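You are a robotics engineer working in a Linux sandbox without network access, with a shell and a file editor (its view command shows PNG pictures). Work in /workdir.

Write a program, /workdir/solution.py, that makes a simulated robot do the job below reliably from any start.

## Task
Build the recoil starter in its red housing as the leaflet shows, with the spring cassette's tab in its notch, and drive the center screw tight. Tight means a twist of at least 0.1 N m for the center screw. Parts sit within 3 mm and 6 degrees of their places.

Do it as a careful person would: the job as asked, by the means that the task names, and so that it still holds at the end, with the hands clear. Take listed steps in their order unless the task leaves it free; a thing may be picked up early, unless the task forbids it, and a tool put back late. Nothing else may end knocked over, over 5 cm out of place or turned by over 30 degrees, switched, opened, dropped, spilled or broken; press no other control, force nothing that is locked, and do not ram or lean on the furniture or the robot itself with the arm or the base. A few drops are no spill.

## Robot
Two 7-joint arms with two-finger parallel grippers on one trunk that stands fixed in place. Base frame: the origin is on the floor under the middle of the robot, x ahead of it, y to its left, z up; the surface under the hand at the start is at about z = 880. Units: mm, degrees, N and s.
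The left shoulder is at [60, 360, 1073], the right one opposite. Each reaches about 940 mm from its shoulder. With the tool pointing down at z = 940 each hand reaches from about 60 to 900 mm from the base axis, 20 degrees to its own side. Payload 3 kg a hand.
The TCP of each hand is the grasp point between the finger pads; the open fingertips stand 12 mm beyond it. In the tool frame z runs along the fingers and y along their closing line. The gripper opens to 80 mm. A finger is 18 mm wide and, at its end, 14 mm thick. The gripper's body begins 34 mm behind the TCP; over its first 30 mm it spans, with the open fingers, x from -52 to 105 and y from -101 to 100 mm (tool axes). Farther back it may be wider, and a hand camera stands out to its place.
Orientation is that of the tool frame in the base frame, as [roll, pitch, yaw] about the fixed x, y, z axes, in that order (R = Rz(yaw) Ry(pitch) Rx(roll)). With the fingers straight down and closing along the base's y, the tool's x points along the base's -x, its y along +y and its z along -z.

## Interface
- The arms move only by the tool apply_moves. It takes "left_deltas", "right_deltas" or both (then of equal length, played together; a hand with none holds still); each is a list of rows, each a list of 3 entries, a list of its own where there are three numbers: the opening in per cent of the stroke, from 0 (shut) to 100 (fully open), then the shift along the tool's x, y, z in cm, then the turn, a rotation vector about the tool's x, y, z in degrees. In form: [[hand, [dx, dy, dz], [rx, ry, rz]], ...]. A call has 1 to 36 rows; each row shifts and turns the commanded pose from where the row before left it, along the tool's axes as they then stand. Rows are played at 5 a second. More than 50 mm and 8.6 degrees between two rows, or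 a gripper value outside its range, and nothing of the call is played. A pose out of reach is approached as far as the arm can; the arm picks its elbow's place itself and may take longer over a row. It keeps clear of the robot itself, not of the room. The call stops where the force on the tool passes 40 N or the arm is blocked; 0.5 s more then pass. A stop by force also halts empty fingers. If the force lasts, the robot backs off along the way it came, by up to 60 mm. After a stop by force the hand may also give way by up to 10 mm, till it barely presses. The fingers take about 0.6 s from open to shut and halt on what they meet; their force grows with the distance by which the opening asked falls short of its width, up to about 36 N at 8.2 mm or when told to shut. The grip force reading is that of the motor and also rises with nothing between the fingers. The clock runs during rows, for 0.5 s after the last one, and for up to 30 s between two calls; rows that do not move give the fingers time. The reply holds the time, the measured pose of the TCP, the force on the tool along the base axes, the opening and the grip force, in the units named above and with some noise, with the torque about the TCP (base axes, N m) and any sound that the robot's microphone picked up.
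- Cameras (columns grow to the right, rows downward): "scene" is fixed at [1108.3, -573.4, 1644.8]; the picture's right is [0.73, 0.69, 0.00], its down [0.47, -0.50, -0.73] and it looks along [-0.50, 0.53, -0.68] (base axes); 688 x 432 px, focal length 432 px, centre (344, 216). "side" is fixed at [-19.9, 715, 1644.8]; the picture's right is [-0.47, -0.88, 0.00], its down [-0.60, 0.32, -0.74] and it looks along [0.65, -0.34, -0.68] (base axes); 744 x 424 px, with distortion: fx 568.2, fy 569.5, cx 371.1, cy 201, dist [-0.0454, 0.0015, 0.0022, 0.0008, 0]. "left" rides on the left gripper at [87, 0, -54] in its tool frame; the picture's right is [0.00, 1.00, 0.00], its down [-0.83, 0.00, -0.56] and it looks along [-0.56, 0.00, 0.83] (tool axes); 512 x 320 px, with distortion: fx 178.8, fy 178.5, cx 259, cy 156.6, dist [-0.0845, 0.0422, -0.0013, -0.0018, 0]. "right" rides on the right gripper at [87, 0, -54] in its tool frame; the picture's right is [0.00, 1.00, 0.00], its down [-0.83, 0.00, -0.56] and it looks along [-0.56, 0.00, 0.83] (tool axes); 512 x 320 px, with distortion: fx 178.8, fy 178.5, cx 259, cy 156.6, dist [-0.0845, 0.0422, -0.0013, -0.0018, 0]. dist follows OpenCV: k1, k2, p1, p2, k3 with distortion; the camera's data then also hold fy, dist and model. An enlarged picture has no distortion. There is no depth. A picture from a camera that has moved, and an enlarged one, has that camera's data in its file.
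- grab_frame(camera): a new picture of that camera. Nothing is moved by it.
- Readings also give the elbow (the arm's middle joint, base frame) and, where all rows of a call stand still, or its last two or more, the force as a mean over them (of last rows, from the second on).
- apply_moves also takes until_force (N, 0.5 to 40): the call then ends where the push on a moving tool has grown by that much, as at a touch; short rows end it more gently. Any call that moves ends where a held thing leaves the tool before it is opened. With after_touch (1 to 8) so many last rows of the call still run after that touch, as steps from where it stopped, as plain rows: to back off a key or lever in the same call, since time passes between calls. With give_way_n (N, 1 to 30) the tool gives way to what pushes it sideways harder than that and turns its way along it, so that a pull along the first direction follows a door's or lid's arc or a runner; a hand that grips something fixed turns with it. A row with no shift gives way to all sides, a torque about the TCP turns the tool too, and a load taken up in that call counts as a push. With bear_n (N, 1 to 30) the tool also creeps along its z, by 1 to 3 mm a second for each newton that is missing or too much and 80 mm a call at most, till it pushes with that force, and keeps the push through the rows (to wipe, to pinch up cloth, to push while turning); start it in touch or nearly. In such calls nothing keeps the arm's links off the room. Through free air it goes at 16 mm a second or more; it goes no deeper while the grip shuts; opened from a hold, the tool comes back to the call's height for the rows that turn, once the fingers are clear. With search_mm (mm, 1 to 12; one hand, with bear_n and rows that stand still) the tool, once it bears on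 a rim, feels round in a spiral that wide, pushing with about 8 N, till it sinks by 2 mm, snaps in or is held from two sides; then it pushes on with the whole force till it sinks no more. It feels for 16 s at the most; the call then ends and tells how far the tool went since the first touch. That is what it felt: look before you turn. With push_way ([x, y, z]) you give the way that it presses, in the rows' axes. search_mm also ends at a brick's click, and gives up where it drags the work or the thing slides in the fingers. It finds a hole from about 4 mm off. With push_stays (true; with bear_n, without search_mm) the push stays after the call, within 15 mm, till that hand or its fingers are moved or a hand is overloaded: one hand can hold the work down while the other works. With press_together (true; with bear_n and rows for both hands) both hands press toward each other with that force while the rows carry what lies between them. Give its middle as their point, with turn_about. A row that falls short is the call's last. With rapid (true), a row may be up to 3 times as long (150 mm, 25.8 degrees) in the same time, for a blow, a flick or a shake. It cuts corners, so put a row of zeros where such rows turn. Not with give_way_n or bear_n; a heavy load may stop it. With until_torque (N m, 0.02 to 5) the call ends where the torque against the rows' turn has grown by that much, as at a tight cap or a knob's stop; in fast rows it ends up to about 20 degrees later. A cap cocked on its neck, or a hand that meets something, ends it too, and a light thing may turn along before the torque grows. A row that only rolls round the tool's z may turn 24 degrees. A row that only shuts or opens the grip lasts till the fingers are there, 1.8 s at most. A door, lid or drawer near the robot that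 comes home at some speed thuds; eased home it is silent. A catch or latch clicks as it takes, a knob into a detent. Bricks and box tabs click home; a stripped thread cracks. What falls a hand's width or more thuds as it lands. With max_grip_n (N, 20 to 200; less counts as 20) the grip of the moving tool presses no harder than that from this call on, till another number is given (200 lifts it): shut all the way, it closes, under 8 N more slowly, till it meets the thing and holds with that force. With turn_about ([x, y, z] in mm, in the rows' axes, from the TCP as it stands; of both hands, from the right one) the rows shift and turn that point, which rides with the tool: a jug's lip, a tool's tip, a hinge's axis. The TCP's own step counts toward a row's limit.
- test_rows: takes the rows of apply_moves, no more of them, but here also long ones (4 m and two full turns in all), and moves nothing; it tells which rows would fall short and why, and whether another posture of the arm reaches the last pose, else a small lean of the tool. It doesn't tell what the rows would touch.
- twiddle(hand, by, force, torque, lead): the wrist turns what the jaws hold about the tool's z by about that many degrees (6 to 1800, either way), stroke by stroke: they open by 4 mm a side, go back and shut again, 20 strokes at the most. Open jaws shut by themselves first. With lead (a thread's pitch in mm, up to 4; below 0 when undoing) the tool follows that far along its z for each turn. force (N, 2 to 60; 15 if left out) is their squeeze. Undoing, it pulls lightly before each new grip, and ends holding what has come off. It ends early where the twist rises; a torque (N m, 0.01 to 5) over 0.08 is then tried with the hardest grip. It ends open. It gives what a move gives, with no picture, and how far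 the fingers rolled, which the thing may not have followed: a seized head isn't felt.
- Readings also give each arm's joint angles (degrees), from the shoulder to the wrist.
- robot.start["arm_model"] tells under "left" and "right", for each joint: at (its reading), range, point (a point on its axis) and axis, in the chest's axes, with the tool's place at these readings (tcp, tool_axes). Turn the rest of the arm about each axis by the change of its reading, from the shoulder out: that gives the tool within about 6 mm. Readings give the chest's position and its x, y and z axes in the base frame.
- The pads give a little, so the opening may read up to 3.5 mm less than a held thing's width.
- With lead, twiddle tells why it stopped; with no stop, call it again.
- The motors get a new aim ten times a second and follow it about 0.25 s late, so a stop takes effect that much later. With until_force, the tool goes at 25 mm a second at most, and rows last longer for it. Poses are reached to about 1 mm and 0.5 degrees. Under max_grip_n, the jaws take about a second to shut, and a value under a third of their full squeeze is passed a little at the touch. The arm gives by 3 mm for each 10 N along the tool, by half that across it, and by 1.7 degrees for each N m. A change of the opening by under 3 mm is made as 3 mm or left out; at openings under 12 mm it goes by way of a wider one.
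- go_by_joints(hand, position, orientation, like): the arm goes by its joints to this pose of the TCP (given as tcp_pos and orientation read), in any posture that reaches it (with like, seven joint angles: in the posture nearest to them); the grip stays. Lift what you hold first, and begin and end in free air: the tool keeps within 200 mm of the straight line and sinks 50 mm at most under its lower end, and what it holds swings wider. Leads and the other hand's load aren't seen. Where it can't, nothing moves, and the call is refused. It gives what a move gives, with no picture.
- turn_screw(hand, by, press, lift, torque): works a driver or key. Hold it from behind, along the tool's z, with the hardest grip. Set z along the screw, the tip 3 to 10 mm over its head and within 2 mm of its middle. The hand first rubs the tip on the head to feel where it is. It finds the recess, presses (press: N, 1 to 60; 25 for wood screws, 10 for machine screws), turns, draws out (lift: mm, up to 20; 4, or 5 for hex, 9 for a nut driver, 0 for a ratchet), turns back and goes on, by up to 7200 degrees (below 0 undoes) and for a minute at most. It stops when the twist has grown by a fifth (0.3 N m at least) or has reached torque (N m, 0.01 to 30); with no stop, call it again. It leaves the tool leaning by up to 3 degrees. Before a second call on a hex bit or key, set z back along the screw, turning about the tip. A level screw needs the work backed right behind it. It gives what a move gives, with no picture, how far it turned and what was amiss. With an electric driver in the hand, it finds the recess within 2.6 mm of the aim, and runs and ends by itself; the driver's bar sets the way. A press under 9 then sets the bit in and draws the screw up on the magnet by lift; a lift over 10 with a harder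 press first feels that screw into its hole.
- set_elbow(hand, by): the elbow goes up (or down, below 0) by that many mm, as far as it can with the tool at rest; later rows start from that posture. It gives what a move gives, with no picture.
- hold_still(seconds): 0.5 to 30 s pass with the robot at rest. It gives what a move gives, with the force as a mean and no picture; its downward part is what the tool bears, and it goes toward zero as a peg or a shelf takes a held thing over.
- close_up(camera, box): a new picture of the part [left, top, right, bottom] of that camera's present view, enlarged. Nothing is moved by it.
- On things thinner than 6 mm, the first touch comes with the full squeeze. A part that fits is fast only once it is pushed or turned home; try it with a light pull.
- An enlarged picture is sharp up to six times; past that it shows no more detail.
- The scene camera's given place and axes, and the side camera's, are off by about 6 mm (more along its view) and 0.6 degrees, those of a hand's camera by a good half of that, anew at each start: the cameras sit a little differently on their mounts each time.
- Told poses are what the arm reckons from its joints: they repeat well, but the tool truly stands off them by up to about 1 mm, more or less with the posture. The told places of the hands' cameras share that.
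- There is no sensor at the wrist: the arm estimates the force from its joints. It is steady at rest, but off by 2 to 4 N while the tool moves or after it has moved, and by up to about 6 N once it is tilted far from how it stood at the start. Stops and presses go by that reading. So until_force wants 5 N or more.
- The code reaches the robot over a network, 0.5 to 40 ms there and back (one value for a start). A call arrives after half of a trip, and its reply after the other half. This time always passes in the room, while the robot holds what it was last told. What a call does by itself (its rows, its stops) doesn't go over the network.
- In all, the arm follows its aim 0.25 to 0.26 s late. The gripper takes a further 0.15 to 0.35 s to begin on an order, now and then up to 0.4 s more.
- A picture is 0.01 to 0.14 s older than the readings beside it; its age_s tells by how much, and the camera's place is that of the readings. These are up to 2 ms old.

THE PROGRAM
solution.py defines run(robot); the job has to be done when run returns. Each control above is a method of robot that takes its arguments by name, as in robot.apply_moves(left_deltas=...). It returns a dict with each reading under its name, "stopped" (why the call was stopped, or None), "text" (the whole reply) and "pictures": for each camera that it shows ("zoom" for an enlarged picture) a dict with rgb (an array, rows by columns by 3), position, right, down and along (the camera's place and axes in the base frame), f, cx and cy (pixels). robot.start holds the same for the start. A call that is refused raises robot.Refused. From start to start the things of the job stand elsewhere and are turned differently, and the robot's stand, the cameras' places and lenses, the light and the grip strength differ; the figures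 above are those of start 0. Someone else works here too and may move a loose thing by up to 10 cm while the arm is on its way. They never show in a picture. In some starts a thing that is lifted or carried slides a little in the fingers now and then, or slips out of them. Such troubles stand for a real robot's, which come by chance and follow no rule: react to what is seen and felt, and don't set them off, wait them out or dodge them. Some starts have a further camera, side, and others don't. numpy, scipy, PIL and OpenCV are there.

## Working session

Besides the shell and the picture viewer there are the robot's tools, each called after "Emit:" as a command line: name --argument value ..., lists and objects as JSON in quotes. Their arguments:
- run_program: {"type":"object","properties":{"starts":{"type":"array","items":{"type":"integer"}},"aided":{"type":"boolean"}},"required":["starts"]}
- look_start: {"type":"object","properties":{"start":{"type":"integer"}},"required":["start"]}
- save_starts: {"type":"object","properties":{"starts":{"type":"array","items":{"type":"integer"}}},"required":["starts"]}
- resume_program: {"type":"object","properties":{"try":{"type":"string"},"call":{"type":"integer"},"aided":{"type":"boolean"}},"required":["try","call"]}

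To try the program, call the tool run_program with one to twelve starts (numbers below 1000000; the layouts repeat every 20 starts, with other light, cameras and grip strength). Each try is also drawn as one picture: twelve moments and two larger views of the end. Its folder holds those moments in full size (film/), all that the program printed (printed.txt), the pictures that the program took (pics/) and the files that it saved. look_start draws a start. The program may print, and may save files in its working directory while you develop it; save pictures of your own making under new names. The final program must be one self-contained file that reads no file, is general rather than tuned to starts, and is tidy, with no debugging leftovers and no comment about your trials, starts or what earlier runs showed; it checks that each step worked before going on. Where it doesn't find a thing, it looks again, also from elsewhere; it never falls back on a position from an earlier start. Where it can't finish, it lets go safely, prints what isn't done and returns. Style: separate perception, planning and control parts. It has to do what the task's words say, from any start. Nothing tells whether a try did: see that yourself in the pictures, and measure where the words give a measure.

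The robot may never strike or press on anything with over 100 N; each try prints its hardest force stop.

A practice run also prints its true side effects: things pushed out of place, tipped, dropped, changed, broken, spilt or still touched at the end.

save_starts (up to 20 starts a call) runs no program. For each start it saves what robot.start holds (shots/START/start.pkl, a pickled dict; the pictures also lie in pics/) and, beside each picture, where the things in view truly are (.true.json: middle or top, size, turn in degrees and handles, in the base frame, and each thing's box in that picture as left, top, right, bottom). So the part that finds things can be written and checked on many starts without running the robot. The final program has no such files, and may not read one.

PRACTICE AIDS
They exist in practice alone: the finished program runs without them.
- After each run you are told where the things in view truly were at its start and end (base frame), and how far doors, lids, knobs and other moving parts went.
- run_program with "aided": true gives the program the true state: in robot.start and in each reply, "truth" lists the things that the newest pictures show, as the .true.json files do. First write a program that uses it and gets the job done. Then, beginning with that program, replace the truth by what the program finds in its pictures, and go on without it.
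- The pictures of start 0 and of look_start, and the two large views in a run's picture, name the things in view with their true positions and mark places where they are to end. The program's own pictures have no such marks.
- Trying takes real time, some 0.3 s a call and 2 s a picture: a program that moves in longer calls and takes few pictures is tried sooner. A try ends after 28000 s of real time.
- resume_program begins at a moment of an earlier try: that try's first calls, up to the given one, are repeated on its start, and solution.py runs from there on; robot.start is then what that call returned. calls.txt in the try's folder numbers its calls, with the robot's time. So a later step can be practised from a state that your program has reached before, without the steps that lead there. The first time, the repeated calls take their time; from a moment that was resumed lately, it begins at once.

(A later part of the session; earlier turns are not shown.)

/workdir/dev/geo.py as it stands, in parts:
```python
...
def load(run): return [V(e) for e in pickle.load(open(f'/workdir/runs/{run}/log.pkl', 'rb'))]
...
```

```bash
cd /workdir && cut -c1-220 runs/012_start0/printed.txt | grep -v '^   *\[' | head -60; echo ------; cut -c1-260 runs/014_start5/printed.txt | head -60; grep -h "^   |" runs/00[6-9]*/printed.txt runs/01[01]*/printed.txt | cut -c1-600 | head -12
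```

```text
left go [ 733.3  177.  1026. ] err [-0.3  0.4  0.3] [ 0.2 -0.1 -0.1] F [0.2, -0.5, 0.8] M [0.04, -0.01, -0.06] o 80.1 None 
[ 1.23130664e+02 -1.19968815e-01  1.20151052e+02] [ 0.73016228 -0.00477011  0.68325712]
right settled 4 [-0.2 -0.2  0.5] cmd-p [-0.4 -0.1  0. ]
right go [ 768.1  -23.8 1118.4] err [ 0.4 -0.2  2.1] [-0.3 -0.3 -0.1] F [1.5, -0.8, 0.3] M [0.03, 0.06, 0.24] o 33.0 None 
0 yaw 90.1 tip [768.5 -20.9 948. ] F [-0.2, -1.2, 8.7] M [0.08, 0.31, 0.1] None  33.0 [1.9, 38.4, 22.7, 68.6, 34.1, 63.1, -84.3]
1 yaw 83.8 tip [768.7 -20.4 947.9] F [0.1, -1.7, 8.7] M [0.29, 0.15, 0.21] None  33.0 [1.9, 34.6, 22.5, 75.3, 36.4, 55.7, -82.4]
2 yaw 78.1 tip [768.7 -20.1 948. ] F [0.1, -0.9, 9.3] M [0.42, 0.09, 0.21] None  33.0 [2.5, 31.9, 22.0, 80.0, 37.9, 49.5, -79.5]
3 yaw 71.8 tip [768.8 -19.9 947.9] F [-0.4, -0.9, 8.6] M [0.16, 0.04, 0.27] None  33.0 [3.9, 29.7, 21.1, 83.9, 38.6, 43.1, -75.6]
4 yaw 66.2 tip [768.8 -20.  948.1] F [0.1, -1.5, 10.5] M [0.04, 0.15, 0.42] None  33.0 [5.6, 28.0, 20.0, 86.8, 38.5, 37.6, -71.0]
5 yaw 60.1 tip [768.7 -20.  947.9] F [-0.6, -1.1, 9.2] M [0.26, 0.0, 0.5] None  33.0 [7.4, 26.4, 18.9, 90.1, 38.8, 31.6, -66.6]
6 yaw 54.3 tip [768.8 -19.8 948. ] F [-0.8, -1.4, 10.1] M [0.3, 0.01, 0.5] None  33.0 [9.9, 25.2, 17.1, 92.5, 37.7, 26.1, -60.9]
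7 yaw 48.4 tip [768.9 -19.8 948. ] F [-1.1, -2.0, 8.9] M [0.17, -0.13, 0.5] None  33.0 [13.3, 24.3, 14.1, 94.5, 35.2, 21.2, -53.4]
8 yaw 42.6 tip [769. -20. 948.] F [-1.5, -3.2, 9.7] M [0.28, 0.07, 0.78] None  33.0 [17.5, 23.7, 10.1, 96.1, 31.9, 17.1, -44.9]
9 yaw 37.1 tip [768.5 -20.1 948. ] F [-1.1, -2.8, 8.1] M [0.1, 0.05, 0.69] None  33.0 [22.9, 23.3, 4.3, 97.4, 27.3, 13.8, -34.8]
10 yaw 30.9 tip [768.7 -20.3 948. ] F [-1.2, -3.5, 8.6] M [0.02, -0.04, 0.77] None  33.0 [30.5, 23.4, -4.2, 98.2, 21.1, 11.9, -22.6]
11 yaw 24.6 tip [768.3 -20.3 947.9] F [-1.1, -3.7, 9.7] M [0.02, 0.07, 0.91] None  33.0 [39.4, 23.9, -14.3, 99.0, 14.8, 10.4, -10.0]
12 yaw 19.0 tip [768.6 -20.  947.8] F [-1.9, -5.0, 7.9] M [0.12, -0.17, 1.12] None  33.0 [48.0, 25.1, -24.3, 99.3, 10.1, 10.2, 1.8]
13 yaw 13.3 tip [768.3 -20.2 947.8] F [-2.1, -4.4, 9.5] M [-0.05, -0.01, 1.21] None  33.0 [56.1, 27.1, -33.8, 98.8, 6.3, 11.7, 12.4]
14 yaw 8.0 tip [768.3 -20.1 947.8] F [-2.3, -4.1, 9.5] M [0.07, -0.09, 1.24] None  33.0 [62.4, 29.5, -41.6, 98.0, 3.9, 13.9, 21.6]
15 yaw 1.6 tip [768.2 -19.6 947.7] F [-1.9, -4.2, 8.9] M [-0.02, -0.29, 1.24] None  33.0 [68.0, 32.8, -48.6, 96.2, 2.4, 17.8, 30.4]
16 yaw -4.0 tip [768.9 -19.5 947.7] F [-1.0, -4.6, 9.4] M [0.06, 0.03, 1.38] None  33.0 [71.7, 35.9, -53.6, 94.5, 1.7, 21.5, 37.6]
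17 yaw -10.0 tip [769.4 -19.8 947.7] F [-1.4, -4.6, 8.7] M [-0.12, -0.29, 1.58] None  33.0 [74.3, 39.3, -57.5, 92.0, 1.3, 26.3, 44.2]
18 yaw -15.6 tip [769.9 -19.6 947.5] F [0.2, -4.3, 9.8] M [-0.1, -0.32, 1.63] None  33.3 [75.9, 42.3, -60.4, 89.5, 1.2, 31.0, 50.1]
19 yaw -21.8 tip [770.4 -19.7 947.4] F [-0.1, -4.9, 9.2] M [0.02, -0.19, 1.31] None  33.3 [76.5, 45.6, -62.5, 85.9, 1.4, 37.1, 56.1]
20 yaw -28.2 tip [769.4 -18.3 947.2] F [-0.2, -2.7, 8.8] M [0.19, -0.04, 1.08] None  33.3 [75.9, 48.5, -63.6, 81.2, 1.9, 44.2, 61.5]
21 yaw -30.5 tip [771.  -19.2 947.2] F [0.6, -3.6, 9.7] M [0.03, -0.27, 0.94] None  33.0 [60.3, 37.2, -38.2, 78.1, -26.4, 50.0, 77.8]
time_s: 448.0
left_tcp_pos: [732.8, 177.1, 1026.5]
left_orientation: [179.8, 14.7, 100.2]
left_force: [-0.1, -0.1, 0.1]
left_moment: [-0.09, -0.03, -0.1]
left_opening: 80.1
left_finger_force: 0.0
left_joint angles: [2.9, 25.7, 11.2, 92.1, 10.3, 57.1, -72.2]
left_elbow: [269.0, 333.0, 1323.1]
right_tcp_pos: [763.8, -17.1, 1119.1]
right_orientation: [179.0, 48.1, 148.2]
right_force: [0.6, -3.6, 9.7]
right_moment: [0.03, -0.27, 0.94]
right_opening: 33.0
right_finger_force: 36.1
right_joint angles: [60.3, 37.2, -38.2, 78.1, -26.4, 50.0, 77.8]
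right_elbow: [223.9, -174.9, 1285.9]
right hand out of reach, approached as far as the arm can: row 2 (row 2: the arm would meet the robot's body; short by 0.0 mm and 1.0 degrees)
right joints allow a turn about the tool's z of: [70.0, -290.0]
chest position: [-0.3, -0.2, 1073.0]
chest axes: [[1.0, 0.0, 0.0002], [0.0, 1.0, 0.0], [-0.0002, 0.0, 1.0]]
------
True
cassette grip 55.0 55.0 held off [-0.9 -1.9 -0. ] yaw -90.0 tilt 1
   seat 1.1    placed ([763.0, -21.0, 899.0], -90.0, 0)
reel grip 57.5 57.5 held off [-0.  -0.1 -0.4] yaw -90.0 tilt 0
   ! 78.4 ['stopped in row 16 (left hand): the force on the tool changed by as much as ']
   seat 1.0    placed ([767.0, -20.0, 917.0], -90.0, 0)
collar grip 21.2 21.2 held off [ 0.2 -0.6  0. ] yaw -75.0 tilt 1
   seat 0.5    placed ([768.0, -20.0, 932.0], -75.0, 0)
pawl grip 28.8 28.8 held off [ 1.  -0.3 -0.5] yaw -90.0 tilt 0
   ! 136.5 ['stopped in row 10 (right hand): the force on the tool changed by as much as']
   seat 8.3    placed ([776.0, -38.0, 932.0], -91.0, 34)
pawl grip 28.8 28.8 held off [-1.1  0.3  1.2] yaw 90.0 tilt 0
   seat -0.9    placed ([766.0, -1.0, 927.0], 90.0, 0)
plate grip 25.0 25.0 held off [0.2 0.  1.5] yaw -75.0 tilt 0
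   ! 197.9 ['stopped in row 6 (right hand): the force on the tool changed by as much as ']
   seat 5.2    placed ([769.0, -22.0, 947.0], -76.0, 7)
center grip 9.7 9.7 held off [ 0.2 -0.3  0.7] yaw -75.0 tilt 0
   ! 224.9 ['stopped in row 6 (right hand): the force on the tool changed by as much as ']
   seat 11.9    ! 243.8 ['fingers rolled: 100.0', 'strokes: 2', 'stopped: the grip shut on nothing']
   ! 245.9 ['fingers rolled: 0.0', 'strokes: 0', 'stopped: the jaws are shut, and hold nothing']
([768.0, -20.0, 949.0], 162.0, 0) [766.6 -19.  970.8]
driver ([694.0, -248.0, 904.0], -90.0, 0)
driver grip 33.0 33.0 [ 768.7  -23.  1130.5] ([694.0, -248.0, 904.0], -90.0, 0)
   ! 277.1 ['left hand out of reach, approached as far as the arm can: row 4 (row 4: the']
driver ([769.0, -23.0, 1062.0], -88.0, 87)
driver back None ([695.0, -249.0, 904.0], -90.0, 0)
   | time_s: 246.2 / right_tcp_pos: [769.3, -18.9, 960.9] / right_orientation: [-180.0, 0.0, -156.1] / right_force: [0.3, 0.3, -1.7] / right_mean force: [-0.47, 0.07, -1.45] / right_moment: [-0.03, 0.06, 0.05] / right_opening: 17.2 / right_finger_force: 0.0 / fingers rolled: 720.0 / strokes: 9
   | time_s: 305.3 / right_tcp_pos: [768.0, -19.7, 960.9] / right_orientation: [-179.9, 0.2, -157.1] / right_force: [0.4, -0.1, -1.3] / right_mean force: [0.41, -0.1, -1.31] / right_moment: [0.08, 0.16, -0.02] / right_opening: 17.7 / right_finger_force: 0.0 / fingers rolled: 720.0 / strokes: 8
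   | time_s: 369.9 / right_tcp_pos: [767.8, -19.7, 961.6] / right_orientation: [-179.4, 0.0, -93.8] / right_force: [0.1, 0.4, -1.7] / right_mean force: [-0.01, 0.29, -1.88] / right_moment: [-0.15, -0.02, 0.03] / right_opening: 17.2 / right_finger_force: 0.0 / fingers rolled: 642.0 / strokes: 8 / stopped: it turns too hard, or the strokes slip, at about 0.13 N m
   | time_s: 418.8 / right_tcp_pos: [767.9, -19.7, 961.7] / right_orientation: [-179.7, 0.2, -94.2] / right_force: [0.4, 0.2, -1.5] / right_mean force: [0.16, -0.18, -1.37] / right_moment: [-0.01, -0.05, -0.07] / right_opening: 16.6 / right_finger_force: 0.0 / fingers rolled: 720.0 / strokes: 6
   | time_s: 468.1 / right_tcp_pos: [767.7, -19.5, 961.9] / right_orientation: [-179.1, 0.4, -94.9] / right_force: [-0.3, -0.2, -0.8] / right_mean force: [0.16, -0.71, -0.77] / right_moment: [0.0, 0.01, -0.04] / right_opening: 17.7 / right_finger_force: 0.1 / fingers rolled: 720.0 / strokes: 6
   | time_s: 517.2 / right_tcp_pos: [768.5, -20.3, 961.9] / right_orientation: [-179.1, 0.5, -95.1] / right_force: [-0.7, 0.4, -1.5] / right_mean force: [-0.59, 0.02, -1.48] / right_moment: [-0.01, 0.02, 0.03] / right_opening: 17.7 / right_finger_force: 0.0 / fingers rolled: 720.0 / strokes: 6
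```

```bash
cd /workdir && grep -h '^   !' runs/01[34]*/printed.txt | sed 's/^   ! [0-9.]* //' | sed 's/[0-9][0-9.]*/N/g' | sort | uniq -c | sort -rn | head -20; grep -h -A2 'LOST\|MOVED' runs/01[34]*/printed.txt | cut -c1-200 | head -50; python -c "
import pickle
s=pickle.load(open('shots/3/start.pkl','rb'))
print(s['arm_model']['left']['range'])"
```

```text
     16 ['right hand out of reach, approached as far as the arm can: row N (row N: th']
     10 ['stopped in row N (right hand): the force on the tool changed by as much as']
     10 ['stopped in row N (right hand): the force on the tool changed by as much as ']
      8 ['left hand out of reach, approached as far as the arm can: row N (row N: the']
      7 ['fingers rolled: N', 'strokes: N']
      3 ['stopped in row N (left hand): the force on the tool changed by as much as ']
      3 ["stopped in row N (right hand): the force on the tool changed by as much as was asked; the commanded pose now lies on the row's line, as far along as the tool got"]
      1 ['stopped in row N (right hand): the held thing left the tool; the commanded']
      1 ['stopped in row N (right hand): the held thing left the tool; the commanded pose is now the measured one']
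      1 ['stopped in row N (right hand): the held thing left the tool; the commanded ']
      1 ['stopped in row N (left hand): the held thing left the tool; the commanded pose is now the measured one']
      1 ['stopped in row N (left hand): the force on the tool changed by as much as w']
      1 ['fingers rolled: N', 'strokes: N', 'stopped: the jaws are shut, and hold nothing']
LOST reel grip 57.6 47.6 tcp [766.8 162.1 975.8] from [767.  162.1 916. ]
   lies ([768.0, 164.0, 902.0], -71.0, 0)
reel grip 57.6 57.6 held off [ 0.4  0.4 -0. ] yaw -91.0 tilt 0
--
LOST pawl grip 28.9 0.0 tcp [ 769.9 -137.6  969.7] from [ 772.9 -221.9  916.5]
   lies ([755.0, -117.0, 894.0], 176.0, 90)
GIVE UP pawl ([755.0, -117.0, 894.0], 176.0, 90)
--
MOVED collar [10. 65.  0.] 0 time 94.0
   ! 95.2 ['right hand out of reach, approached as far as the arm can: row 3 (row 3: th']
   ! 95.9 ['right hand out of reach, approached as far as the arm can: row 1 (row 1: th']
--
MOVED collar [18. 64.  0.] 0 time 95.1
   ! 96.4 ['right hand out of reach, approached as far as the arm can: row 3 (row 3: th']
   ! 97.1 ['right hand out of reach, approached as far as the arm can: row 1 (row 1: th']
--
LOST collar grip 21.3 0.0 tcp [ 814.6 -146.3  966. ] from [ 838. -210.  905.]
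   lies ([827.0, -179.0, 894.0], -103.0, 0)
collar grip 20.2 20.2 held off [ 0.5 -0.4  0.1] yaw -88.0 tilt 3
[[-164.0, 164.0], [-99.0, 99.0], [-164.0, 164.0], [6.0, 174.0], [-164.0, 164.0], [-33.0, 179.0], [-209.0, 119.0]]
```

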